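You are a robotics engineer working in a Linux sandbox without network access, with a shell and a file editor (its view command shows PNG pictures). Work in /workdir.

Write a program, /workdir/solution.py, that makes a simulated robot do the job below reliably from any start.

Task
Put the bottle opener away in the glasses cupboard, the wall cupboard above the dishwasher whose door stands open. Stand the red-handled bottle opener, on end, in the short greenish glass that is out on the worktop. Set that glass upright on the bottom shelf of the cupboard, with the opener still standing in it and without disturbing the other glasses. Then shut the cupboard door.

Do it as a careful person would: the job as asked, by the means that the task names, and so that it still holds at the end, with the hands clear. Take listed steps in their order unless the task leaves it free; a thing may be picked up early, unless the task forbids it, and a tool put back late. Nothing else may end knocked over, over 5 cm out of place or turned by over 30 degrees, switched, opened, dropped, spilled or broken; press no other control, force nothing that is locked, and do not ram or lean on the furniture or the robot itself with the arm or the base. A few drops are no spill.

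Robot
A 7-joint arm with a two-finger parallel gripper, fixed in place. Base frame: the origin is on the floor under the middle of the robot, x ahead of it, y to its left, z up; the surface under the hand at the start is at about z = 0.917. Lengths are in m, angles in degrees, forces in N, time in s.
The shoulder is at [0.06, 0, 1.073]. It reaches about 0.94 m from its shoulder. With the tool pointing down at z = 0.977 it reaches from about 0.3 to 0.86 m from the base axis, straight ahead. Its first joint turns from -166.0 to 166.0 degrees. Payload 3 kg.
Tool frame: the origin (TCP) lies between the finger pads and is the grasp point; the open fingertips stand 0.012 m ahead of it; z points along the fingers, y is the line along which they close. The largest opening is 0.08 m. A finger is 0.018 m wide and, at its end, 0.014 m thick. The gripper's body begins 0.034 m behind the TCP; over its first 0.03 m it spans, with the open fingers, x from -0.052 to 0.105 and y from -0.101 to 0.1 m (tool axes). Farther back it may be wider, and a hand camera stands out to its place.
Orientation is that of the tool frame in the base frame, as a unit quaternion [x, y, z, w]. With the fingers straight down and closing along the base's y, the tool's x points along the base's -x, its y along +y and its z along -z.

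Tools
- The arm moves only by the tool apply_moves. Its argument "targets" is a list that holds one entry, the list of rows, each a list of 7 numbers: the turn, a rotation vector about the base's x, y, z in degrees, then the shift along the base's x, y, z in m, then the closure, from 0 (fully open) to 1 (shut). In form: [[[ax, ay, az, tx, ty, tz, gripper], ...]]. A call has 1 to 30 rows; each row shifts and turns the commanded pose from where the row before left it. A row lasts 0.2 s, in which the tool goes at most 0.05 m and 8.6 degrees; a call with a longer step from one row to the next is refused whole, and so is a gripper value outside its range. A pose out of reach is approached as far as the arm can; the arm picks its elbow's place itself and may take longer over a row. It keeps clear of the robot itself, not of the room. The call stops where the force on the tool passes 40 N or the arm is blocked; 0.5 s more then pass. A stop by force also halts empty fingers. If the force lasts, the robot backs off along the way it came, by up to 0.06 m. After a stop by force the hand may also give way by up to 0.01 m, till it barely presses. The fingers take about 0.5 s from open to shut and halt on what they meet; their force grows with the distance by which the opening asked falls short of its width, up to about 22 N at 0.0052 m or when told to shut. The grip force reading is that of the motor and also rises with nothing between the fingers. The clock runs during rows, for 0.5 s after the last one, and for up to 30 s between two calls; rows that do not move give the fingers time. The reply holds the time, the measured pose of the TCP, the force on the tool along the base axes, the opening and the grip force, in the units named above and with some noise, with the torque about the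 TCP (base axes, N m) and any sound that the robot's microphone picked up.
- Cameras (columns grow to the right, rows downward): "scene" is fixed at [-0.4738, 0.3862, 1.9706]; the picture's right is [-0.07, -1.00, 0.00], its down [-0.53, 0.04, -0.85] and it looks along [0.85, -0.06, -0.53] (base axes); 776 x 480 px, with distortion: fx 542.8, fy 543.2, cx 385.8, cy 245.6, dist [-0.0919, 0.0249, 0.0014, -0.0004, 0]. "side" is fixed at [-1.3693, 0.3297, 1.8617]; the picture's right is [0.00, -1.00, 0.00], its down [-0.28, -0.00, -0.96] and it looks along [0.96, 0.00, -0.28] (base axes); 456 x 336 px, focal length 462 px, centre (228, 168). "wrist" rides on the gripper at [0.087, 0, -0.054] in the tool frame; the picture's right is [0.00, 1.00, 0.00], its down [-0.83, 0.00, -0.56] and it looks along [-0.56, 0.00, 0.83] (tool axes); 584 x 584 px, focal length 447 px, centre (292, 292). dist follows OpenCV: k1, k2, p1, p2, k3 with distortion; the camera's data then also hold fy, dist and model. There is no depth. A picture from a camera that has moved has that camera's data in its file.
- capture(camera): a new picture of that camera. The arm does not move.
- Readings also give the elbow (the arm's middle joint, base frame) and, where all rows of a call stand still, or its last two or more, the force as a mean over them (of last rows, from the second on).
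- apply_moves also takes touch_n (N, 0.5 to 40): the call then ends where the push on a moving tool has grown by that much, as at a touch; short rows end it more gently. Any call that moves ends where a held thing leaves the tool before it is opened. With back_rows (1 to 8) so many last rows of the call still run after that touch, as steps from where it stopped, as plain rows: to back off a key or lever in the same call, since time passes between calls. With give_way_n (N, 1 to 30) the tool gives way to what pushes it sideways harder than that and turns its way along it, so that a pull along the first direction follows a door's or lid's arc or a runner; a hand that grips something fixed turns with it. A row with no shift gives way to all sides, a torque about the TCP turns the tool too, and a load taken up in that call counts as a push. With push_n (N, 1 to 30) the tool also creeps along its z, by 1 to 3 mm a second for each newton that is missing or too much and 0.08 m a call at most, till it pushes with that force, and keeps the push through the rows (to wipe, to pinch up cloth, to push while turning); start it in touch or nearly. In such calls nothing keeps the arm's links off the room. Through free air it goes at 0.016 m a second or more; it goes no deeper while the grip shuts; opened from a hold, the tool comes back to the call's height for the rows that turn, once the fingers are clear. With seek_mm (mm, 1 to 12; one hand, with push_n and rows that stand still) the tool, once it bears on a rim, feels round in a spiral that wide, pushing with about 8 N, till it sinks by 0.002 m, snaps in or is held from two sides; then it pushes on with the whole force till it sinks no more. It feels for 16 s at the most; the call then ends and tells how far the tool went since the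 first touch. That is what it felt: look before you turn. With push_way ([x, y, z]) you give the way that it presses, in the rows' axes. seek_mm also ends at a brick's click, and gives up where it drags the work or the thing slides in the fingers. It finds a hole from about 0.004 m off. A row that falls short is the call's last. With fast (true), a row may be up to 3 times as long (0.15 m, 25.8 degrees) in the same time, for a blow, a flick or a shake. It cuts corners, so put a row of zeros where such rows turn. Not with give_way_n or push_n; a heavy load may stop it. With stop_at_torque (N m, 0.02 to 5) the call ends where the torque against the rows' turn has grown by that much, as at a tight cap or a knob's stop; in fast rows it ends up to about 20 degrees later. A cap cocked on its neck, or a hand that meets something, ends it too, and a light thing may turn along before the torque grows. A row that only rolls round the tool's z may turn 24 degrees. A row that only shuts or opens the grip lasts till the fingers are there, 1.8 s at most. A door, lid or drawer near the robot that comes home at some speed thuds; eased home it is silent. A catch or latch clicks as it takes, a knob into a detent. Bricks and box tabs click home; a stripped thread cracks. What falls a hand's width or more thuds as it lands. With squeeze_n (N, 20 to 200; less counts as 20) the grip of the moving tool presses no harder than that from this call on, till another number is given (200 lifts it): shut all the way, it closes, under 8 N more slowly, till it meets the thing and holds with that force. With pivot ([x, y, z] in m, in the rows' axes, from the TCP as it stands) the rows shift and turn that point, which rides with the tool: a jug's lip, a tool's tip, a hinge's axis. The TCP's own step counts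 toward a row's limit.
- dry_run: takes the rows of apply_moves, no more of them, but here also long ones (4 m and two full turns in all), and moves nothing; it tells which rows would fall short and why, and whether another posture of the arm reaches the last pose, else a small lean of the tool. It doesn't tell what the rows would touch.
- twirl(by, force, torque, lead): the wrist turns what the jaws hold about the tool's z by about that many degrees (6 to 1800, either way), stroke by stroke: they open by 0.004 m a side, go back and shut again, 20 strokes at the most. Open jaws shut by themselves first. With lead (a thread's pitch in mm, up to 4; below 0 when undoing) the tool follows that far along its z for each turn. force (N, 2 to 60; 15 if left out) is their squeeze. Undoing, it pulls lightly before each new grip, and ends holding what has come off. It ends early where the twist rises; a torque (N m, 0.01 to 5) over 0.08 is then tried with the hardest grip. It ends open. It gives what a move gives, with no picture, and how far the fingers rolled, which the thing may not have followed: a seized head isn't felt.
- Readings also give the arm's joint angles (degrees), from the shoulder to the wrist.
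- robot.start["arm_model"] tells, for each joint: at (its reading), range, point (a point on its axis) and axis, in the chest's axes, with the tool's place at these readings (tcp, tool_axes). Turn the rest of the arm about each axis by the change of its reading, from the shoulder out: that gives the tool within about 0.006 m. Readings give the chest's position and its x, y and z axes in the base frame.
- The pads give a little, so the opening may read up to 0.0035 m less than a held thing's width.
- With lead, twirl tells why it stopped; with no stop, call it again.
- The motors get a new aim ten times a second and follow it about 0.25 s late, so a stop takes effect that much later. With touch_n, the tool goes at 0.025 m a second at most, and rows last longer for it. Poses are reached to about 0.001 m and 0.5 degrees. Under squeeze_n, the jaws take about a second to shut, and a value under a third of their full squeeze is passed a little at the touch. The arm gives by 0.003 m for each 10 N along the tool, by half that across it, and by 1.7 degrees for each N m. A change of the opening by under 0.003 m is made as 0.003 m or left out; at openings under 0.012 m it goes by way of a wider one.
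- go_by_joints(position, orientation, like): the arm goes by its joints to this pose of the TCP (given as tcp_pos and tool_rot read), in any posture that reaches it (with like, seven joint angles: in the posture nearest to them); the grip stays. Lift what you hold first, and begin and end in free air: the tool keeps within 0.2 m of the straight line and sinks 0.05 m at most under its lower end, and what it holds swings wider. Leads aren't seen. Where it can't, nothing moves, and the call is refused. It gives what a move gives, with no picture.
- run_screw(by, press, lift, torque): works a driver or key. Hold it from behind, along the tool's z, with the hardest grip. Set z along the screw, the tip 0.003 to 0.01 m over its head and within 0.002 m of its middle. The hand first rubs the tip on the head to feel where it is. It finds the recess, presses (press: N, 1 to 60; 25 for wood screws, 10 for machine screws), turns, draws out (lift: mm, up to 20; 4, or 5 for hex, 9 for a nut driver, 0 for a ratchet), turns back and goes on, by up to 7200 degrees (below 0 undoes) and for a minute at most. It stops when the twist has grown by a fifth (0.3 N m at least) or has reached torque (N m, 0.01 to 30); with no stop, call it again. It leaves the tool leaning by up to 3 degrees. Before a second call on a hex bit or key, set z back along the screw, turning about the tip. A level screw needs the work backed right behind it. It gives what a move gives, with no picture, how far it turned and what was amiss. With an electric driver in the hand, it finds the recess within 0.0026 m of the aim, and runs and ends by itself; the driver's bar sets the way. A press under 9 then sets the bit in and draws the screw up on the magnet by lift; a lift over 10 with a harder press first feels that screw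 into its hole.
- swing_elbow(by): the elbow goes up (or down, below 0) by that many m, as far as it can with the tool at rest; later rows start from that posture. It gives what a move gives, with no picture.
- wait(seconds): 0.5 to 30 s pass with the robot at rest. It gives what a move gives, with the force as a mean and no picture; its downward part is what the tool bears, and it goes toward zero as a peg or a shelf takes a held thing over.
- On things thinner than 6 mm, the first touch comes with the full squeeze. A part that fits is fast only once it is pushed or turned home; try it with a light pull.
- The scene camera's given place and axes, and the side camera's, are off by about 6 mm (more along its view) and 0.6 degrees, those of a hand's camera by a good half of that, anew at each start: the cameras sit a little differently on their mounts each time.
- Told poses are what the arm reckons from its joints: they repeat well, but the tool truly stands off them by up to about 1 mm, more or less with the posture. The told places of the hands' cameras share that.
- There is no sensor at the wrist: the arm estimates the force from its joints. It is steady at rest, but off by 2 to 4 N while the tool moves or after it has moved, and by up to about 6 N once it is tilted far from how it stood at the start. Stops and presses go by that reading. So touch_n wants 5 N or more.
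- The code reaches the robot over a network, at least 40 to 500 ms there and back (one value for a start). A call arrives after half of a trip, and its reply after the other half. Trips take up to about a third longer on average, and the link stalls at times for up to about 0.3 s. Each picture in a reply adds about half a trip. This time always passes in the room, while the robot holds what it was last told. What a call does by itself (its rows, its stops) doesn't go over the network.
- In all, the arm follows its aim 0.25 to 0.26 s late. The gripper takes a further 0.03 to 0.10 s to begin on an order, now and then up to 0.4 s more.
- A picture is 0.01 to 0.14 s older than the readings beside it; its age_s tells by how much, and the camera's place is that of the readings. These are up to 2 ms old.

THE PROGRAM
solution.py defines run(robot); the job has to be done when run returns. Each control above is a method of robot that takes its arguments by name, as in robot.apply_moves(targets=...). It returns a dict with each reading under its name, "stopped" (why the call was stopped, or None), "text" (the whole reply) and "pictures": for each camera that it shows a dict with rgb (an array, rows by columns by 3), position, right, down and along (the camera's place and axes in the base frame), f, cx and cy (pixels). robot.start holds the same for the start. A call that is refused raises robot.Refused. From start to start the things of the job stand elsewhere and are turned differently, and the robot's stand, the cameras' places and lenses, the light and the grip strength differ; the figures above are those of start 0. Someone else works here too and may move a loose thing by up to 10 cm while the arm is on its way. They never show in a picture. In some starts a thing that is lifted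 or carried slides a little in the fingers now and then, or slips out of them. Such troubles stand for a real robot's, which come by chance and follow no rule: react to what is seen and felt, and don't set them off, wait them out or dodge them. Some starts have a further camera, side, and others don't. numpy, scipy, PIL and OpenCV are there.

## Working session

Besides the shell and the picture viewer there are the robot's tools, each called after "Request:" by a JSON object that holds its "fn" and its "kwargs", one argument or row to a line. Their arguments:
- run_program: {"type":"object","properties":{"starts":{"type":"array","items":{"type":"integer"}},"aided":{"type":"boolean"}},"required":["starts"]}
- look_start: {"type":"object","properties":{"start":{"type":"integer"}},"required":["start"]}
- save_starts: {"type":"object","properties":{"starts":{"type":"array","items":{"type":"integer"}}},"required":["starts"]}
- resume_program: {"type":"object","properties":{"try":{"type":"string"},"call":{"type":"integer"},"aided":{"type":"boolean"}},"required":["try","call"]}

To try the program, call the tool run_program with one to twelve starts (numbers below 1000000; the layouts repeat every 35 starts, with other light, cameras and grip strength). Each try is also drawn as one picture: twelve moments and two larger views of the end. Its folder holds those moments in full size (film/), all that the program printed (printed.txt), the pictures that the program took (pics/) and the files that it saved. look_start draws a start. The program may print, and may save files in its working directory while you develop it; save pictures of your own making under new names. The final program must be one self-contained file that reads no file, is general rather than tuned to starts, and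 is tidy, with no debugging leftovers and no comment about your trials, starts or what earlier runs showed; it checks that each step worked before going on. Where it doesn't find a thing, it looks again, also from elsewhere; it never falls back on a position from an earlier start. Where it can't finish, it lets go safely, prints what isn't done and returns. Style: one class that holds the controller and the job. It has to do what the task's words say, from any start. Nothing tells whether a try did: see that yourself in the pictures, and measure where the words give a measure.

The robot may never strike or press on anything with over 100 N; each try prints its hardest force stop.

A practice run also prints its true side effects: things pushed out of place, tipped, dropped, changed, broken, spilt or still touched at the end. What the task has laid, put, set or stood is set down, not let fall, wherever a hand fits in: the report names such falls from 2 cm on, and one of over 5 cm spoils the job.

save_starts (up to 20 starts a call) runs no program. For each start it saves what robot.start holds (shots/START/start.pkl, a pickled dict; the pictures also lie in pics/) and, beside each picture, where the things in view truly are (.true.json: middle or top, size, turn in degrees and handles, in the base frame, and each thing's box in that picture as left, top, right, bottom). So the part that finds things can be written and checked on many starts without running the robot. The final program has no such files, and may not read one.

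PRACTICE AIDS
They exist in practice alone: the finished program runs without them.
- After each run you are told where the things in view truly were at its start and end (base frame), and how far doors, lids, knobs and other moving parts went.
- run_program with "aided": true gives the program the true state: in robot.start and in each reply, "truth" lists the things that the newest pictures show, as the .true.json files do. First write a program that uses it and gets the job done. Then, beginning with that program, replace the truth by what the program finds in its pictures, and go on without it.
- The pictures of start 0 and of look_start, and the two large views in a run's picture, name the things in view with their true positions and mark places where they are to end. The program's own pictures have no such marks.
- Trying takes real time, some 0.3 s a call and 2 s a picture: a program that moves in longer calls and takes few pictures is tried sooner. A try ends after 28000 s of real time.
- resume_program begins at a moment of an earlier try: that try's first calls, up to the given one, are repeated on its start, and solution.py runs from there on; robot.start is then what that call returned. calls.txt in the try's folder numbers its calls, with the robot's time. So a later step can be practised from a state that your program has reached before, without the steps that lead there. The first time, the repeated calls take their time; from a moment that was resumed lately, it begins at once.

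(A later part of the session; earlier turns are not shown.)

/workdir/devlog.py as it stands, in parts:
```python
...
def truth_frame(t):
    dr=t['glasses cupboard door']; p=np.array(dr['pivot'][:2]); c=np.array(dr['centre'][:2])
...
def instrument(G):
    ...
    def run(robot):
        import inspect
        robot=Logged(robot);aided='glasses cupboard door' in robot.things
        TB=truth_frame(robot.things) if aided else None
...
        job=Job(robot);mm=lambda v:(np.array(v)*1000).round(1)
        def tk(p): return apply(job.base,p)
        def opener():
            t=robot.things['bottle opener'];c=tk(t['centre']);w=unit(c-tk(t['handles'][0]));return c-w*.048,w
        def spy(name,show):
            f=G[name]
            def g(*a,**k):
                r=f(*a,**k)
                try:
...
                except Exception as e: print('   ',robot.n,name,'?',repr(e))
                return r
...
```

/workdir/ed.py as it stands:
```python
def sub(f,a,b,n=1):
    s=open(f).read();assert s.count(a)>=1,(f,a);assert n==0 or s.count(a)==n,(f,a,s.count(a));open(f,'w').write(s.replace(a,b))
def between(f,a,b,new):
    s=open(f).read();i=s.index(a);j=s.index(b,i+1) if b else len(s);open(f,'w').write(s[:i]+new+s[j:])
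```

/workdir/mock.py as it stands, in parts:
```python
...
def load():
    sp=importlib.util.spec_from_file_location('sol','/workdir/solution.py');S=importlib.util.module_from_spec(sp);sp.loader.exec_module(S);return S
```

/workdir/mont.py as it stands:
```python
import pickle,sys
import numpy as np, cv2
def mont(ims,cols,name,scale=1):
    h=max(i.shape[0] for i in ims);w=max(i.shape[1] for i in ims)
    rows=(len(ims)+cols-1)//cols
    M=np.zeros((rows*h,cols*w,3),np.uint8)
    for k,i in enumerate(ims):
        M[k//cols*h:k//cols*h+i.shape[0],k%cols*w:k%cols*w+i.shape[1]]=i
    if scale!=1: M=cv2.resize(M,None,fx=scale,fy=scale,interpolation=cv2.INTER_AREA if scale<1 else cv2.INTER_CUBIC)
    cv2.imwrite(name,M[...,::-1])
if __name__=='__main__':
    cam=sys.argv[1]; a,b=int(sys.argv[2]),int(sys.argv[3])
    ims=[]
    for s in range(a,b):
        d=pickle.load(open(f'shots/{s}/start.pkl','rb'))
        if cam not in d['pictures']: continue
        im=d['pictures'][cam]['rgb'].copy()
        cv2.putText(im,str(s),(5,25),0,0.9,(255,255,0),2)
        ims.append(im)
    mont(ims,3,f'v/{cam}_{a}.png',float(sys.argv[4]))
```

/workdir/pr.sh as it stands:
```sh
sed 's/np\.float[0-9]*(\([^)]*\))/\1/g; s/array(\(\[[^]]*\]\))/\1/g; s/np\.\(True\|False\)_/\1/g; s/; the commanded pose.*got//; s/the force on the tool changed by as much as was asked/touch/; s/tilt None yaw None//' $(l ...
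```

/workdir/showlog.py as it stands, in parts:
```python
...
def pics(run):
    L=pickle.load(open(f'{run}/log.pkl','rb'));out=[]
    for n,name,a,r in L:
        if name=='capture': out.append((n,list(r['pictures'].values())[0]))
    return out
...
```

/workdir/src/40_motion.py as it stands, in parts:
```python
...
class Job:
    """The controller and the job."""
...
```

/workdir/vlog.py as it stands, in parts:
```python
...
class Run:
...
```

Request:
{"fn": "run_program", "kwargs": {
  "starts": [26,6,0,1],
  "aided": true
}}

```text
start 26: the program ran to its end; ended at 213 s after 95 calls; force stops 0; side effects: none; picture: runs/012_start26/film.png
truly, at the start (base frame, m): bottle opener middle [0.496, 0.079, 0.922], turned 179.0 degrees; green glass middle [0.585, 0.173, 0.95], turned -69.0 degrees; glasses cupboard bottom shelf top [0.846, 0.212, 1.364], turned -90.0 degrees; glasses cupboard door middle [0.428, 0.361, 1.705], turned to 62.0 degrees (shut 0.0, open 105.0); water glass middle [0.775, 0.201, 1.412], turned -75.0 degrees; water glass middle [0.77, 0.298, 1.412], turned -82.0 degrees; water glass middle [0.9, 0.089, 1.412], turned -90.0 degrees; water glass middle [0.9, 0.189, 1.412], turned -90.0 degrees; water glass middle [0.9, 0.289, 1.412], turned -90.0 degrees; tall glass middle [0.77, 0.077, 1.67], turned -88.0 degrees; tall glass middle [0.771, 0.17, 1.67], turned -81.0 degrees; tall glass middle [0.772, -0.008, 1.67], turned -99.0 degrees; tall glass middle [0.772, 0.265, 1.67], turned -89.0 degrees
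truly, at the end (base frame, m): bottle opener middle [0.789, 0.043, 1.435], turned 180.0 degrees; green glass middle [0.777, 0.042, 1.404], turned -57.0 degrees; glasses cupboard door middle [0.689, 0.212, 1.705], turned to -0.0 degrees (shut 0.0, open 105.0)
truly, parts that move: glasses cupboard door turns from 0 (shut) to 105 (open) degrees: 62 at the start, -0 to 62 on the way, -0 at the end
.0], array([-0.117, -0.419,  1.466]), array([0.5, 0.3, 0.2]))
    75 find_rims ([0.23, -1.0, -1.0], array([-0.116, -0.419,  1.464]), array([ 1.5,  0.3, -1.8]))
    75 find_rims ([0.21, -1.0, -1.0], array([-0.11 , -0.416,  1.462]), array([ 7.5,  3.3, -3.8]))
    75 find_rims ([0.24, -1.0, -1.0], array([-0.11 , -0.415,  1.46 ]), array([ 7.5,  4.3, -5.8]))
    75 find_rims ([0.23, -1.0, -1.0], array([-0.11 , -0.415,  1.458]), array([ 7.5,  4.3, -7.8]))
    75 find_rims ([0.17, -1.0, -1.0], array([-0.11 , -0.414,  1.456]), array([ 7.5,  5.3, -9.8]))
    75 find_rims ([0.15, -1.0, -1.0], array([-0.11 , -0.413,  1.454]), array([  7.5,   6.3, -11.8]))
    75 find_rims ([0.12, -1.0, -1.0], array([-0.11 , -0.425,  1.452]), array([  7.5,  -5.7, -13.8]))
    75 find_rims ([0.11, -1.0, -1.0], array([-0.119, -0.414,  1.45 ]), array([ -1.5,   5.3, -15.8]))
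    75 find_rims ([0.11, -1.0, -1.0], array([-0.12 , -0.413,  1.448]), array([ -2.5,   6.3, -17.8]))
    75 find_rims ([0.11, -1.0, -1.0], array([-0.119, -0.413,  1.446]), array([ -1.5,   6.3, -19.8]))
    75 find_rims ([0.11, -1.0, -1.0], array([-0.117, -0.424,  1.444]), array([  0.5,  -4.7, -21.8]))
    75 find_rims ([0.12, -1.0, -1.0], array([-0.11 , -0.416,  1.442]), array([  7.5,   3.3, -23.8]))
    75 find_standing_opener (np.float64(0.93), np.float64(19.0), 17)
  call 77 apply_moves t 159.1 stopped stopped in row 10: the force on the tool changed by as much as was asked; the commanded pose now lies on the row's line, as far along as the tool got dev 0.0 F [2.6, -2.2, 0.4] w 0.0672 []
< 77 set_down (np.True_, array([ 0.3, -0.6,  0.4]))
> 80 check_shelf t 166.4
    81 find_rims ([0.55, 0.11, 0.09], array([ 0.092, -0.461,  1.444]), array([-2.2, -0.1,  0. ]))
    81 find_standing_opener (np.float64(0.95), np.float64(0.0), -2)
> 81 push_door t 166.4
   truth 88 glasses cupboard door [0.498, 0.278, 1.705] tilt None yaw None 40.5
   truth 89 glasses cupboard door [0.618, 0.219, 1.705] tilt None yaw None 14.1
   truth 90 glasses cupboard door [0.657, 0.213, 1.705] tilt None yaw None 6.2
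  call 91 apply_moves t 207.3 stopped stopped in row 16: the force on the tool changed by as much as was asked; the commanded pose now lies on the row's line, as far along as the tool got dev 0.0 F [-4.3, -2.3, -3.3] w 0.0 ['heard: click']
   truth 91 glasses cupboard door [0.689, 0.212, 1.705] tilt None yaw None -0.0
< 95 find_door (np.float64(1.0), -0.0)
Done: the glass stands in the shut cupboard with the opener in it.
real time 328

start 6: the program ran to its end; ended at 172 s after 77 calls; force stops 0; side effects: none; picture: runs/012_start6/film.png
truly, at the start (base frame, m): bottle opener middle [0.22, -0.612, 0.922], turned -81.0 degrees; green glass middle [0.5, -0.628, 0.95], turned -70.0 degrees; glasses cupboard door middle [0.611, -0.278, 1.705], turned to 62.0 degrees (shut 0.0, open 105.0)
truly, at the end (base frame, m): bottle opener middle [0.302, -0.646, 1.435], turned 90.0 degrees; green glass middle [0.302, -0.633, 1.404], turned -70.0 degrees; glasses cupboard door middle [0.462, -0.539, 1.705], turned to -0.0 degrees (shut 0.0, open 105.0); tall glass middle [0.327, -0.62, 1.67], turned -178.0 degrees; tall glass middle [0.242, -0.622, 1.67], turned 171.0 degrees
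truly, parts that move: glasses cupboard door turns from 0 (shut) to 105 (open) degrees: 62 at the start, 0 to 62 on the way, -0 at the end; oven function knob turns from 0 (shut) to 180 (open) degrees: 0 at the start, 0 to 0 on the way, 0 at the end
 array([-0.117, -0.414,  1.466]), array([ 0.9, -0.7,  0.2]))
    57 find_rims ([0.41, -1.0, -1.0], array([-0.116, -0.413,  1.464]), array([ 1.9,  0.3, -1.8]))
    57 find_rims ([0.32, -1.0, -1.0], array([-0.114, -0.414,  1.462]), array([ 3.9, -0.7, -3.8]))
    57 find_rims ([0.25, -1.0, -1.0], array([-0.113, -0.413,  1.46 ]), array([ 4.9,  0.3, -5.8]))
    57 find_rims ([0.24, -1.0, -1.0], array([-0.112, -0.411,  1.458]), array([ 5.9,  2.3, -7.8]))
    57 find_rims ([0.22, -1.0, -1.0], array([-0.112, -0.41 ,  1.456]), array([ 5.9,  3.3, -9.8]))
    57 find_rims ([0.22, -1.0, -1.0], array([-0.111, -0.409,  1.454]), array([  6.9,   4.3, -11.8]))
    57 find_rims ([0.19, -1.0, -1.0], array([-0.111, -0.407,  1.452]), array([  6.9,   6.3, -13.8]))
    57 find_rims ([0.17, -1.0, -1.0], array([-0.111, -0.407,  1.45 ]), array([  6.9,   6.3, -15.8]))
    57 find_rims ([0.15, -1.0, -1.0], array([-0.111, -0.407,  1.448]), array([  6.9,   6.3, -17.8]))
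    57 find_rims ([0.15, -1.0, -1.0], array([-0.111, -0.407,  1.446]), array([  6.9,   6.3, -19.8]))
    57 find_rims ([0.14, -1.0, -1.0], array([-0.111, -0.407,  1.444]), array([  6.9,   6.3, -21.8]))
    57 find_rims ([0.13, -1.0, -1.0], array([-0.111, -0.407,  1.442]), array([  6.9,   6.3, -23.8]))
    57 find_standing_opener (np.float64(0.9), np.float64(349.0), -13)
  call 59 apply_moves t 122.0 stopped stopped in row 11: the force on the tool changed by as much as was asked; the commanded pose now lies on the row's line, as far along as the tool got dev 0.0 F [-0.5, -1.8, 1.1] w 0.0667 []
< 59 set_down (np.True_, array([-0.6,  0. , -0.9]))
> 62 check_shelf t 129.0
    63 find_rims ([0.72, 0.12, 0.12], array([ 0.09 , -0.449,  1.444]), array([-2.1,  1. ,  0. ]))
    63 find_standing_opener (np.float64(0.97), np.float64(0.0), -1)
> 63 push_door t 129.0
   truth 71 glasses cupboard door [0.526, -0.35, 1.705] tilt None yaw None 40.0
   truth 72 glasses cupboard door [0.468, -0.472, 1.705] tilt None yaw None 13.3
  call 73 apply_moves t 163.0 stopped None dev 0.0 F [0.7, -1.0, 0.6] w 0.0 ['heard: click']
   truth 73 glasses cupboard door [0.462, -0.539, 1.705] tilt None yaw None 0.0
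  call 74 apply_moves t 167.5 stopped stopped in row 19: the force on the tool changed by as much as was asked; the commanded pose now lies on the row's line, as far along as the tool got dev 0.0 F [0.2, 2.0, 2.8] w 0.0 []
< 77 find_door (np.float64(0.75), -0.0)
Done: the glass stands in the shut cupboard with the opener in it.
real time 258

start 0: the program ran to its end; ended at 174 s after 72 calls; force stops 0; side effects: none; picture: runs/012_start0/film.png
truly, at the start (base frame, m): bottle opener middle [0.463, 0.274, 0.922], turned 153.0 degrees; green glass middle [0.503, 0.437, 0.95], turned 8.0 degrees; glasses cupboard bottom shelf top [0.696, 0.462, 1.364], turned -90.0 degrees; glasses cupboard door middle [0.278, 0.611, 1.705], turned to 62.0 degrees (shut 0.0, open 105.0); back left burner cap middle [0.655, 0.005, 0.94], turned -90.0 degrees; back left pan support middle [0.655, 0.005, 0.938], turned -90.0 degrees; front left pan support middle [0.415, -0.02, 0.938], turned -90.0 degrees; front right burner cap middle [0.47, -0.31, 0.94], turned -90.0 degrees; back right burner cap middle [0.665, -0.3, 0.94], turned -90.0 degrees; front right pan support middle [0.47, -0.31, 0.938], turned -90.0 degrees; back right pan support middle [0.665, -0.3, 0.938], turned -90.0 degrees
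truly, at the end (base frame, m): bottle opener middle [0.641, 0.304, 1.435], turned -165.0 degrees; green glass middle [0.629, 0.3, 1.404], turned 15.0 degrees; glasses cupboard bottom shelf top [0.696, 0.462, 1.364], turned -90.0 degrees; glasses cupboard door middle [0.539, 0.462, 1.705], turned to -0.0 degrees (shut 0.0, open 105.0); tall glass middle [0.62, 0.327, 1.67], turned -88.0 degrees; tall glass middle [0.621, 0.42, 1.67], turned -81.0 degrees; tall glass middle [0.622, 0.242, 1.67], turned -99.0 degrees
truly, parts that move: glasses cupboard door turns from 0 (shut) to 105 (open) degrees: 62 at the start, -0 to 62 on the way, -0 at the end; oven function knob turns from 0 (shut) to 180 (open) degrees: 0 at the start, 0 to 0 on the way, 0 at the end
s ([0.24, -1.0, -1.0], array([-0.117, -0.413,  1.464]), array([ 0.9,  0.4, -2. ]))
    52 find_rims ([0.2, -1.0, -1.0], array([-0.113, -0.412,  1.462]), array([ 4.9,  1.4, -4. ]))
    52 find_rims ([0.22, -1.0, -1.0], array([-0.111, -0.412,  1.46 ]), array([ 6.9,  1.4, -6. ]))
    52 find_rims ([0.21, -1.0, -1.0], array([-0.111, -0.408,  1.458]), array([ 6.9,  5.4, -8. ]))
    52 find_rims ([0.19, -1.0, -1.0], array([-0.111, -0.409,  1.456]), array([  6.9,   4.4, -10. ]))
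    52 find_rims ([0.19, -1.0, -1.0], array([-0.112, -0.42 ,  1.454]), array([  5.9,  -6.6, -12. ]))
    52 find_rims ([0.19, -1.0, -1.0], array([-0.111, -0.406,  1.452]), array([  6.9,   7.4, -14. ]))
    52 find_rims ([0.16, -1.0, -1.0], array([-0.111, -0.405,  1.45 ]), array([  6.9,   8.4, -16. ]))
    52 find_rims ([0.13, -1.0, -1.0], array([-0.111, -0.405,  1.448]), array([  6.9,   8.4, -18. ]))
    52 find_rims ([0.14, -1.0, -1.0], array([-0.118, -0.406,  1.446]), array([ -0.1,   7.4, -20. ]))
    52 find_rims ([0.13, -1.0, -1.0], array([-0.118, -0.406,  1.444]), array([ -0.1,   7.4, -22. ]))
    52 find_rims ([0.12, -1.0, -1.0], array([-0.114, -0.405,  1.442]), array([  3.9,   8.4, -24. ]))
    52 find_standing_opener (np.float64(0.94), np.float64(19.0), 13)
  call 54 apply_moves t 121.4 stopped stopped in row 10: the force on the tool changed by as much as was asked; the commanded pose now lies on the row's line, as far along as the tool got dev 0.0 F [1.6, 0.3, 4.1] w 0.0672 []
< 54 set_down (np.True_, array([-0.1, -0.2,  0.4]))
> 57 check_shelf t 129.1
    58 find_rims ([0.74, 0.15, 0.1], array([ 0.091, -0.45 ,  1.444]), array([-1.4,  0.8,  0. ]))
    58 find_standing_opener (np.float64(0.94), np.float64(15.0), 12)
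> 58 push_door t 129.1
  call 62 go_by_joints REFUSED [  78.   19.   12.  110. -113.  108.  -63.]
   truth 66 glasses cupboard door [0.354, 0.523, 1.705] tilt None yaw None 39.0
   truth 67 glasses cupboard door [0.469, 0.468, 1.705] tilt None yaw None 13.7
   truth 68 glasses cupboard door [0.516, 0.462, 1.705] tilt None yaw None 4.5
  call 69 apply_moves t 169.3 stopped stopped in row 16: the force on the tool changed by as much as was asked; the commanded pose now lies on the row's line, as far along as the tool got dev 0.0 F [-2.3, -0.9, 4.5] w 0.0 ['heard: click']
   truth 69 glasses cupboard door [0.539, 0.462, 1.705] tilt None yaw None -0.0
< 72 find_door (np.float64(-0.25), -0.0)
Done: the glass stands in the shut cupboard with the opener in it.
real time 257

start 1: the program ran to its end; ended at 152 s after 67 calls; force stops 0; side effects: none; picture: runs/012_start1/film.png
truly, at the start (base frame, m): bottle opener middle [0.667, -0.366, 0.922], turned -45.0 degrees; green glass middle [0.62, -0.091, 0.95], turned -151.0 degrees; glasses cupboard door middle [0.735, 0.2, 1.705], turned to 62.0 degrees (shut 0.0, open 105.0); water glass middle [0.89, -0.136, 1.412], turned -120.0 degrees; water glass middle [0.955, -0.064, 1.412], turned -127.0 degrees
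truly, at the end (base frame, m): glasses cupboard door middle [0.813, -0.09, 1.705], turned to -0.0 degrees (shut 0.0, open 105.0)
truly, parts that move: glasses cupboard door turns from 0 (shut) to 105 (open) degrees: 62 at the start, -0 to 62 on the way, -0 at the end
ray([-0.121, -0.411,  1.466]), array([0.1, 0.1, 0.1]))
    49 find_rims ([0.19, -1.0, -1.0], array([-0.119, -0.411,  1.464]), array([ 2.1,  0.1, -1.9]))
    49 find_rims ([0.2, -1.0, -1.0], array([-0.115, -0.412,  1.462]), array([ 6.1, -0.9, -3.9]))
    49 find_rims ([0.15, -1.0, -1.0], array([-0.115, -0.41 ,  1.46 ]), array([ 6.1,  1.1, -5.9]))
    49 find_rims ([0.19, -1.0, -1.0], array([-0.115, -0.406,  1.458]), array([ 6.1,  5.1, -7.9]))
    49 find_rims ([0.22, -1.0, -1.0], array([-0.115, -0.406,  1.456]), array([ 6.1,  5.1, -9.9]))
    49 find_rims ([0.18, -1.0, -1.0], array([-0.115, -0.405,  1.454]), array([  6.1,   6.1, -11.9]))
    49 find_rims ([0.11, -1.0, -1.0], array([-0.115, -0.404,  1.452]), array([  6.1,   7.1, -13.9]))
    49 find_rims ([0.08, -1.0, -1.0], array([-0.121, -0.405,  1.45 ]), array([  0.1,   6.1, -15.9]))
    49 find_rims ([0.07, -1.0, -1.0], array([-0.119, -0.419,  1.448]), array([  2.1,  -7.9, -17.9]))
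    49 find_rims ([0.08, -1.0, -1.0], array([-0.115, -0.413,  1.446]), array([  6.1,  -1.9, -19.9]))
    49 find_rims ([0.1, -1.0, -1.0], array([-0.115, -0.412,  1.444]), array([  6.1,  -0.9, -21.9]))
    49 find_rims ([0.11, -1.0, -1.0], array([-0.115, -0.411,  1.442]), array([  6.1,   0.1, -23.9]))
    49 find_standing_opener (np.float64(0.92), np.float64(341.0), -22)
  call 51 apply_moves t 104.8 stopped stopped in row 11: the force on the tool changed by as much as was asked; the commanded pose now lies on the row's line, as far along as the tool got dev 0.0 F [0.7, -3.0, -2.4] w 0.0676 []
< 51 set_down (np.True_, array([ 0.5, -0.3, -0.3]))
> 54 check_shelf t 111.5
    55 find_rims ([0.67, 0.18, 0.04], array([ 0.091, -0.45 ,  1.444]), array([-0.6, -0.3,  0. ]))
    55 find_standing_opener (np.float64(0.94), np.float64(330.0), -26)
> 55 push_door t 111.5
   truth 61 glasses cupboard door [0.726, 0.086, 1.705] tilt None yaw None 39.4
   truth 62 glasses cupboard door [0.768, -0.035, 1.705] tilt None yaw None 14.1
   truth 63 glasses cupboard door [0.799, -0.075, 1.705] tilt None yaw None 4.1
  call 64 apply_moves t 147.4 stopped stopped in row 22: the force on the tool changed by as much as was asked; the commanded pose now lies on the row's line, as far along as the tool got dev 0.0 F [-3.3, -2.6, -3.6] w 0.0 ['heard: click']
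   truth 64 glasses cupboard door [0.813, -0.09, 1.705] tilt None yaw None -0.0
< 67 find_door (np.float64(-0.5), -0.0)
Done: the glass stands in the shut cupboard with the opener in it.
real time 234
```

```bash
cd /workdir
python3 - <<'E'
from ed import *
sub('devlog.py',"import pickle,time,numpy as np\n","""import pickle,time,builtins,numpy as np
def print(*a):
    with open('dev.txt','a') as f: builtins.print(*a,file=f)
""")
sub('devlog.py',"        job=Job(robot);","        G['print']=lambda *a:(print(*a),builtins.print(*a))\n        job=Job(robot);")
sub('devlog.py',"""                try: print('   ',robot.n,name,show(r,*a))""","""                try:
                    if not any(x.function=='check_glass' and name=='find_rims' for x in inspect.stack()[1:4]): print('   ',robot.n,name,show(r,*a))""")
s=open('pr.sh').read().replace("$1/printed.txt","$(ls $1/dev.txt $1/printed.txt 2>/dev/null | head -1)");open('pr.sh','w').write(s)
E
for r in runs/012*; do echo "== $r"; bash pr.sh $r 170 | grep -v -e '-1.0, -1.0\], \[-0.1[12]' | grep -v 'cupboard door'; done | cut -c1-150 | head -170
```

```text
== runs/012_start0
    0 search ([ 0.0027,  0.0013, -0.0019], 3.860832)
    0 fit_kitchen ([-0.54 , -0.755,  0.25 , 61.5  ], 0.44124011905479077)
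< 0 find_kitchen_roughly ('err at shelf', [-8.3,  0.5], 'yaw', 0.25, 'door', 61.5)
    5 search ([-0.0051, -0.0029,  0.6058], 3.4481726)
  call 7 go_by_joints REFUSED [ 39. -63.  -3. 137.  69.  87.  -8.]
< 9 find_door (60.5, 62.0)
    12 find_rims [(0.7, 0.209, -0.297), (0.62, 0.209, -0.198), (0.61, 0.086, -0.185), (0.61, 0.209, -0.099), (0.19, 0.145, -0.319), (0.19, 0.147, -0.1
< 12 survey ('err at shelf', [-3.2,  2.9], 'yaw', -0.36, 'door', 60.5)
    17 find_rims ([0.79, 0.21, 0.18], [-0.035, -0.314,  0.99 ], [-2.7, -1.4,  0. ])
    17 find_standing_opener (0.0, None, -27)
> 17 pick_opener t 33.4
    18 find_lying_opener (0.9, [-0.7, -0.3,  1. ], -1.4)
    24 find_lying_opener (0.94, [-1.1,  0.3,  1. ], -0.8)
   held 25 green glass [ -67.7 -162.2   69.3] 0.0 w 0.051
   held 26 green glass [ -72.8 -162.5   55.1] 0.0 w 0.051
   held 27 green glass [ -85.1 -164.    14.5] 0.0 w 0.051
   held 28 green glass [ -89.9 -162.3    7. ] 0.0 w 0.051
   held 29 bottle opener [ 3.1 -0.3  5.3] 18.3 w 0.0222
> 30 stand_opener t 62.2
< 30 plan_carry ('az', -15.0, 'spot', [ 0.083, -0.448,  1.418], -10.0, 'pitch', 14.0)
    34 find_held_opener [0.96, 'was', [ 1.7, -0. ,  4.7], 20.1, 'now', [2.4, 0. , 5.5], 20.6, 'true', [3. , 0.1, 5.8], 18.3]
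    35 find_rims ([0.8, 0.2, 0.2], [-0.033, -0.312,  0.99 ], [-0.7,  0.6,  0. ])
  call 38 apply_moves t 83.2 stopped stopped in row 27: touch dev 0.0 F [-1.8, 0.4, 3.5] w 0.0222 []
< 38 set_down (True, [ 0.5, -0.4, -2.8])
    39 find_rims ([0.11, -1.0, -1.0], [-0.014, -0.316,  0.99 ], [18.3, -3.4,  0. ])
   truth 40 bottle opener [0.515, 0.438, 0.981] tilt 56 yaw -180.0 
    42 find_rims ([0.68, 0.17, 0.17], [-0.033, -0.312,  0.99 ], [-0.7,  0.6,  0. ])
    42 find_standing_opener (0.94, 0.0, 0)
> 42 shelve_glass t 89.5
< 42 plan_carry ('az', -17.0, 'spot', [ 0.081, -0.448,  1.42 ], -10.0, 'pitch', 20.0)
    44 find_rims ([0.66, 0.2, 0.18], [-0.033, -0.312,  0.99 ], [-0.7,  0.6,  0. ])
    44 find_standing_opener (0.93, 0.0, 0)
    47 find_rims ([0.49, -1.0, -1.0], [-0.032, -0.312,  0.99 ], [0.3, 0.6, 0. ])
    47 find_standing_opener (0.94, 0.0, 0)
   held 48 green glass [-11.3  -0.1  16.8] 0.0 w 0.0672
    52 find_standing_opener (0.94, 19.0, 13)
  call 54 apply_moves t 121.4 stopped stopped in row 10: touch dev 0.0 F [1.6, 0.3, 4.1] w 0.0672 []
< 54 set_down (True, [-0.1, -0.2,  0.4])
> 57 check_shelf t 129.1
    58 find_rims ([0.74, 0.15, 0.1], [ 0.091, -0.45 ,  1.444], [-1.4,  0.8,  0. ])
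    58 find_standing_opener (0.94, 15.0, 12)
> 58 push_door t 129.1
  call 62 go_by_joints REFUSED [  78.   19.   12.  110. -113.  108.  -63.]
  call 69 apply_moves t 169.3 stopped stopped in row 16: touch dev 0.0 F [-2.3, -0.9, 4.5] w 0.0 ['heard: click']
< 72 find_door (-0.25, -0.0)
Done: the glass stands in the shut cupboard with the opener in it.
real time 257
== runs/012_start1
    0 search ([ 0.007 ,  0.0022, -0.0014], 3.7205293)
    0 fit_kitchen ([-0.68 , -0.745, 40.625, 59.25 ], 0.2715877736793054)
< 0 find_kitchen_roughly ('err at shelf', [-22.2,   4.4], 'yaw', -4.38, 'door', 59.25)
    4 search ([-0.0244,  0.004 , -3.9519], 2.4300508)
  call 6 go_by_joints REFUSED [ 11. -59.  -8. 128.  29.  68. -42.]
< 8 find_door (60.25, 62.0)
    12 find_rims [(0.61, 0.215, -0.384), (0.54, 0.215, -0.287), (0.52, 0.093, -0.272), (0.52, 0.089, -0.178), (0.48, 0.215, -0.19), (0.23, 0.137, -0.2
< 12 survey ('err at shelf', [2. , 4.1], 'yaw', -0.42, 'door', 60.25)
    14 find_rims ([0.75, 0.19, 0.17], [-0.126, -0.425,  0.99 ], [ 2. , -1.9,  0. ])
    14 find_standing_opener (0.0, None, 178)
> 14 pick_opener t 26.9
    15 find_lying_opener (0.96, [ 3.3, -7.1,  1. ], 4.3)
    19 find_lying_opener (0.91, [-0.7, -1.4,  1. ], 1.7)
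   held 20 green glass [170.8 181.2 -32.8] 0.0 w 0.0509
   held 21 green glass [172.9 164.1 -44.7] 0.0 w 0.0509
   held 22 green glass [164.4 155.4 -84.1] 0.0 w 0.0509
  call 23 apply_moves t 42.5 stopped stopped in row 5: touch dev 0.0 F [0.2, -2.0, 1.9] w 0.0509 []
   held 23 green glass [163.9 155.8 -88. ] 0.0 w 0.0509
   held 25 bottle opener [ 2.7  1.  12.3] 10.1 w 0.0217
> 26 stand_opener t 48.6
< 26 plan_carry ('az', -30.0, 'spot', [ 0.081, -0.448,  1.42 ], -10.0, 'pitch', 20.0)
   held 27 bottle opener [ 2.2  1.5 11.4] 14.8 w 0.0213
    31 find_held_opener [0.88, 'was', [ 3. ,  0. , 10.8], 12.1, 'now', [ 3. ,  0. , 15.3], 33.6, 'true', [ 2.4,  0.5, 12.5], 14.2]
    32 find_rims ([0.57, 0.31, 0.19], [-0.127, -0.425,  0.99 ], [ 1. , -1.9,  0. ])
   held 33 bottle opener [-1.9  0.6 13.9] 13.9 w 0.0205
  call 35 apply_moves t 69.9 stopped stopped in row 25: touch dev 0.0 F [-0.5, -3.2, -1.5] w 0.0205 []
  call 36 apply_moves t 71.2 stopped stopped in row 3: touch dev 0.0 F [-0.1, -2.6, 0.2] w 0.0205 []
< 36 set_down (True, [ 0.4, -0.3,  5.2])
   truth 38 bottle opener [0.624, -0.104, 0.982] tilt 58 yaw 88.0 
    40 find_rims ([0.59, 0.33, 0.21], [-0.128, -0.425,  0.99 ], [-0. , -1.9,  0. ])
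    40 find_standing_opener (0.89, 319.0, -49)
> 40 shelve_glass t 76.4
< 40 plan_carry ('az', -37.0, 'spot', [ 0.081, -0.448,  1.42 ], -10.0, 'pitch', 20.0)
    42 find_rims ([0.59, 0.19, 0.16], [-0.127, -0.424,  0.99 ], [ 1. , -0.9,  0. ])
    42 find_standing_opener (0.91, 315.0, -49)
    45 find_standing_opener (0.91, 319.0, -49)
   held 46 green glass [-11.8  -0.2  14.3] 0.0 w 0.0676
    49 find_standing_opener (0.92, 341.0, -22)
  call 51 apply_moves t 104.8 stopped stopped in row 11: touch dev 0.0 F [0.7, -3.0, -2.4] w 0.0676 []
< 51 set_down (True, [ 0.5, -0.3, -0.3])
> 54 check_shelf t 111.5
    55 find_rims ([0.67, 0.18, 0.04], [ 0.091, -0.45 ,  1.444], [-0.6, -0.3,  0. ])
    55 find_standing_opener (0.94, 330.0, -26)
> 55 push_door t 111.5
  call 64 apply_moves t 147.4 stopped stopped in row 22: touch dev 0.0 F [-3.3, -2.6, -3.6] w 0.0 ['heard: click']
< 67 find_door (-0.5, -0.0)
Done: the glass stands in the shut cupboard with the opener in it.
real time 234
== runs/012_start26
    0 search ([-0.0019, -0.0019, -0.0014], 3.8097615)
    0 fit_kitchen ([-0.71, -0.49, -1.25, 63.75], 0.4165288514245626)
< 0 find_kitchen_roughly ('err at shelf', [-26.,  -3.], 'yaw', -1.25, 'door', 63.75)
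    5 search ([-0.026 , -0.0006, -2.2212], 2.7559507)
< 8 find_door (60.5, 62.0)
    12 find_rims [(0.82, 0.082, -0.206), (0.81, 0.087, -0.303), (0.73, 0.209, -0.214), (0.66, 0.21, -0.313), (0.57, 0.211, -0.412), (0.15, 0.13, -0.25
< 12 survey ('err at shelf', [-0. , -0.4], 'yaw', 0.97, 'door', 60.5)
    16 find_rims ([0.74, 0.2, 0.17], [-0.099, -0.334,  0.99 ], [ 1. , -1.1,  0. ])
    16 find_standing_opener (0.0, None, -1)
> 16 pick_opener t 30.3
    17 find_lying_opener (0.93, [-0.7,  0.3,  1. ], -0.5)
    20 find_lying_opener (0.87, [ 0.1, -0.5,  1. ], -1.1)
   held 21 green glass [-44.4  97.2  60.1] 0.0 w 0.0511
   held 22 green glass [-48.9  97.5  46.1] 0.0 w 0.0511
   held 23 green glass [-63.   97.5   6.2] 0.0 w 0.0511
   held 24 green glass [-65.7  97.7  -1.4] 0.0 w 0.0511
   held 25 bottle opener [-21.7   0.1  14.1] -158.0 w 0.0209
> 26 stand_opener t 48.2
< 26 plan_carry ('az', -28.0, 'spot', [ 0.081, -0.448,  1.42 ], -10.0, 'pitch', 20.0)
Setback: the arm cannot reach the glass.
> 26 let_go t 48.2
> 26 lay_opener t 48.2
  call 31 apply_moves t 61.8 stopped stopped in row 13: touch dev 0.0 F [0.3, 0.5, 0.0] w 0.0209 []
< 31 set_down (True, [ 0. ,  0.4, -0.1])
   held 32 green glass [  21.4 -178.8  -33.8] 0.0 w 0.0508
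   held 33 green glass [  32.  -179.3   -5.6] 0.0 w 0.0508
    36 find_rims ([0.14, 0.13, 0.09], [-0.158, -0.113,  0.99 ], [-58. , 219.9,   0. ])
    39 find_rims ([0.73, 0.21, 0.18], [-0.101, -0.333,  0.99 ], [-1. , -0.1,  0. ])
    39 find_standing_opener (0.0, None, 32)
> 39 pick_opener t 74.8
    40 find_lying_opener (0.92, [1.7, 0.5, 1. ], -1.0)
    45 find_lying_opener (0.92, [ 0.9, -0.5,  1. ], -0.3)
   held 46 green glass [-50.3 178.9  52.6] 0.0 w 0.0508
   held 47 green glass [-54.5 176.3  39.2] 0.0 w 0.0508
   held 48 green glass [-63.6 178.2  -2.6] 0.0 w 0.0508
   held 49 green glass [-64.7 177.1 -11.4] 0.0 w 0.0508
   held 50 bottle opener [0.1 0.2 6.1] 10.2 w 0.0221
> 51 stand_opener t 98.8
< 51 plan_carry ('az', -22.0, 'spot', [ 0.081, -0.458,  1.42 ], -10.0, 'pitch', 20.0)
   held 54 bottle opener [0.7 0.5 5. ] 13.2 w 0.0221
   held 55 bottle opener [ 1.9 -0.2  6.6] 10.7 w 0.0221
    56 find_held_opener [0.89, 'was', [ 0.4, -0. ,  4.9], 12.1, 'now', [2.6, 0. , 5.7], 21.1, 'true', [ 1.9, -0.7,  6.4], 11.3]
    57 find_rims ([0.74, 0.19, 0.16], [-0.101, -0.332,  0.99 ], [-1. ,  0.9,  0. ])
  call 60 apply_moves t 122.0 stopped stopped in row 27: touch dev 0.0 F [2.6, 0.3, -1.4] w 0.0221 []
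< 60 set_down (True, [ 0.3,  0.6, -2. ])
    61 find_rims ([0.06, -1.0, -1.0], [-0.1 , -0.35,  0.99], [  0. , -17.1,   0. ])
   truth 62 bottle opener [0.597, 0.171, 0.981] tilt 56 yaw 168.0 
    64 find_rims ([0.68, 0.21, 0.17], [-0.1  , -0.333,  0.99 ], [ 0. , -0.1,  0. ])
    64 find_standing_opener (0.95, 349.0, -12)
> 64 shelve_glass t 127.9
< 64 plan_carry ('az', -22.0, 'spot', [ 0.081, -0.458,  1.42 ], -10.0, 'pitch', 20.0)
    68 find_rims ([0.63, 0.2, 0.17], [-0.101, -0.333,  0.99 ], [-1. , -0.1,  0. ])
    68 find_standing_opener (0.86, 345.0, -12)
    71 find_rims ([0.44, -1.0, -1.0], [-0.1  , -0.334,  0.99 ], [ 0. , -1.1,  0. ])
    71 find_standing_opener (0.94, 349.0, -12)
   held 72 green glass [-11.   -1.1  16.5] 0.0 w 0.0674
    75 find_standing_opener (0.93, 19.0, 17)
  call 77 apply_moves t 159.1 stopped stopped in row 10: touch dev 0.0 F [2.6, -2.2, 0.4] w 0.0672 []
< 77 set_down (True, [ 0.3, -0.6,  0.4])
> 80 check_shelf t 166.4
    81 find_rims ([0.55, 0.11, 0.09], [ 0.092, -0.461,  1.444], [-2.2, -0.1,  0. ])
    81 find_standing_opener (0.95, 0.0, -2)
> 81 push_door t 166.4
  call 91 apply_moves t 207.3 stopped stopped in row 16: touch dev 0.0 F [-4.3, -2.3, -3.3] w 0.0 ['heard: click']
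< 95 find_door (1.0, -0.0)
Done: the glass stands in the shut cupboard with the opener in it.
real time 328
== runs/012_start6
    0 search ([-0.0003, -0.0017,  0.0047], 3.601538)
    0 fit_kitchen ([-0.53, -0.77, 91.  , 59.5 ], 0.3315929665388145)
< 0 find_kitchen_roughly ('err at shelf', [-2.4, -6.9], 'yaw', 1.0, 'door', 59.5)
    10 search ([ 0.0053, -0.0103,  1.774 ], 3.2491703)
```

```bash
cd /workdir && python3 - <<'E'
from vlog import *
ims=[]
for r,ns in (('runs/012_start0',(39,47,52)),('runs/012_start1',(19,31,37)),('runs/012_start26',(61,95,8))):
    R=Run(r)
    for n in ns: ims.append(R.pics[n]['rgb'].copy())
mont(ims,3,'v/a.png',0.85)
E
```

```text
(no output)
```

View /workdir/v/a.png

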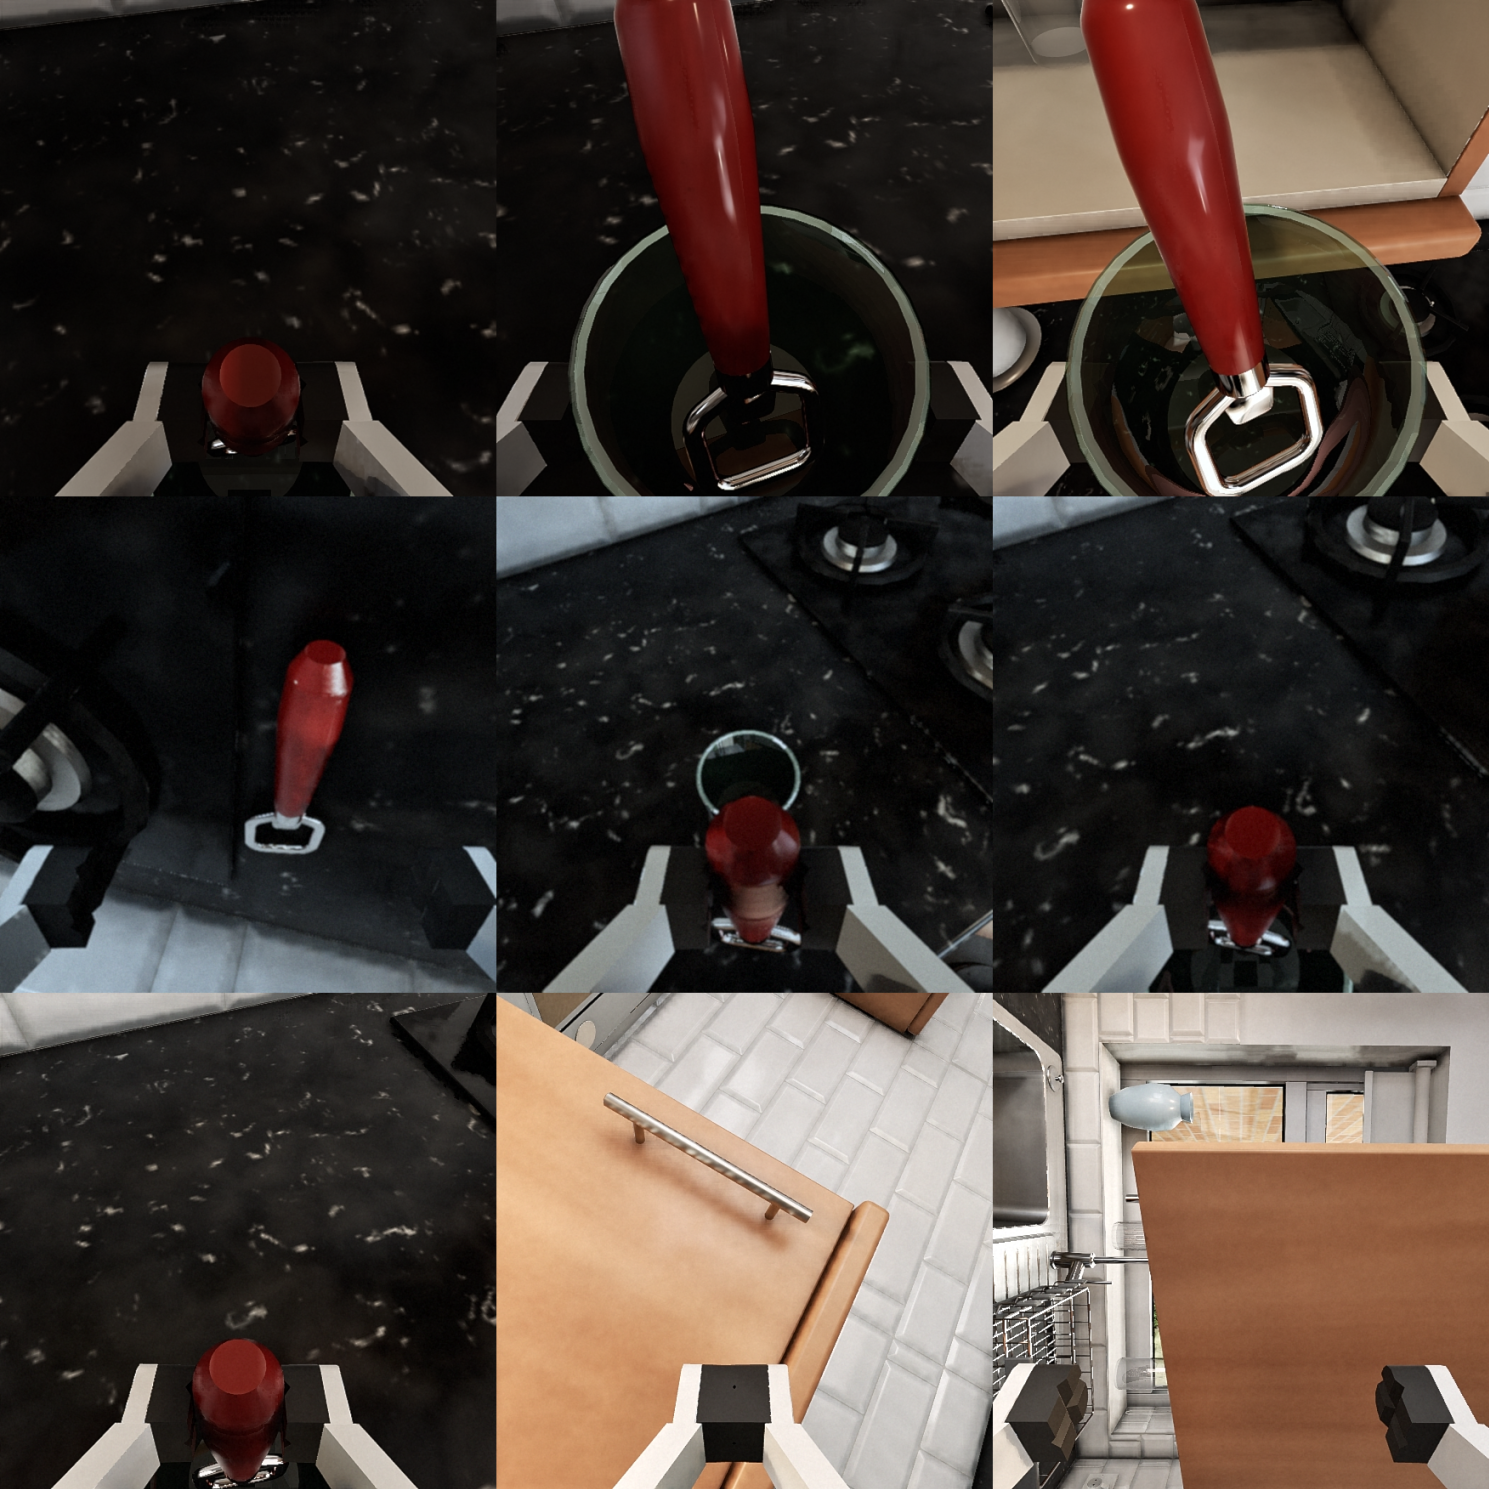

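```bash
cd /workdir && python3 - <<'E'
import pickle
L=pickle.load(open('runs/012_start6/log.pkl','rb'))
for n,name,a,r in L:
    if n in(73,74): print({k:v for k,v in r.items() if k not in('truth','pictures')})
E
```

```text
{'stopped': None, 'text': "time: 163.0\ntcp_pos: [0.2829, -0.4786, 1.3678]\ntool_rot: [0.487, -0.462, 0.297, 0.679]\nforce: [0.7, -1.0, 0.6]\nft_torque: [0.29, 0.41, -0.21]\nwidth: 0.0\nfinger_force: 28.9\njoint angles: [13.6, -41.5, -44.7, 132.3, -123.5, 92.6, -104.2]\nelbow: [-0.087, -0.0949, 1.3479]\njoints allow a turn about the tool's z of: [250.0, -110.0]\nchest position: [-0.0002, -0.0, 1.0731]\nchest axes: [[1.0, 0.0, 0.0], [0.0, 1.0, 0.0], [0.0, 0.0, 1.0]]\nheard: click", 'time': 163.0, 'tcp_pos': [0.2829, -0.4786, 1.3678], 'tool_rot': [0.487, -0.462, 0.297, 0.679], 'force': [0.7, -1.0, 0.6], 'ft_torque': [0.29, 0.41, -0.21], 'width': 0.0, 'finger_force': 28.9, 'joint angles': [13.6, -41.5, -44.7, 132.3, -123.5, 92.6, -104.2], 'elbow': [-0.087, -0.0949, 1.3479], "joints allow a turn about the tool's z of": [250.0, -110.0], 'chest position': [-0.0002, -0.0, 1.0731], 'chest axes': [[1.0, 0.0, 0.0], [0.0, 1.0, 0.0], [0.0, 0.0, 1.0]], 'heard': 'click'}
{'stopped': "stopped in row 19: the force on the tool changed by as much as was asked; the commanded pose now lies on the row's line, as far along as the tool got", 'text': "time: 167.5\ntcp_pos: [0.2801, -0.5149, 1.3688]\ntool_rot: [-0.453, 0.554, -0.429, -0.551]\nforce: [0.2, 2.0, 2.8]\nft_torque: [0.32, 0.26, -0.31]\nwidth: 0.0\nfinger_force: 28.9\njoint angles: [18.8, -48.4, -50.5, 128.0, -124.1, 84.1, -89.6]\nelbow: [-0.1098, -0.125, 1.322]\njoints allow a turn about the tool's z of: [240.0, -120.0]\nchest position: [-0.0003, 0.0002, 1.0731]\nchest axes: [[1.0, 0.0, 0.0001], [0.0, 1.0, -0.0002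], [-0.0001, 0.0002, 1.0]]\nstopped in row 19: the force on the tool changed by as much as was asked; the commanded pose now lies on the row's line, as far along as the tool got", 'time': 167.5, 'tcp_pos': [0.2801, -0.5149, 1.3688], 'tool_rot': [-0.453, 0.554, -0.429, -0.551], 'force': [0.2, 2.0, 2.8], 'ft_torque': [0.32, 0.26, -0.31], 'width': 0.0, 'finger_force': 28.9, 'joint angles': [18.8, -48.4, -50.5, 128.0, -124.1, 84.1, -89.6], 'elbow': [-0.1098, -0.125, 1.322], "joints allow a turn about the tool's z of": [240.0, -120.0], 'chest position': [-0.0003, 0.0002, 1.0731], 'chest axes': [[1.0, 0.0, 0.0001], [0.0, 1.0, -0.0002], [-0.0001, 0.0002, 1.0]], 'stopped in row 19': "the force on the tool changed by as much as was asked; the commanded pose now lies on the row's line, as far along as the tool got"}
```

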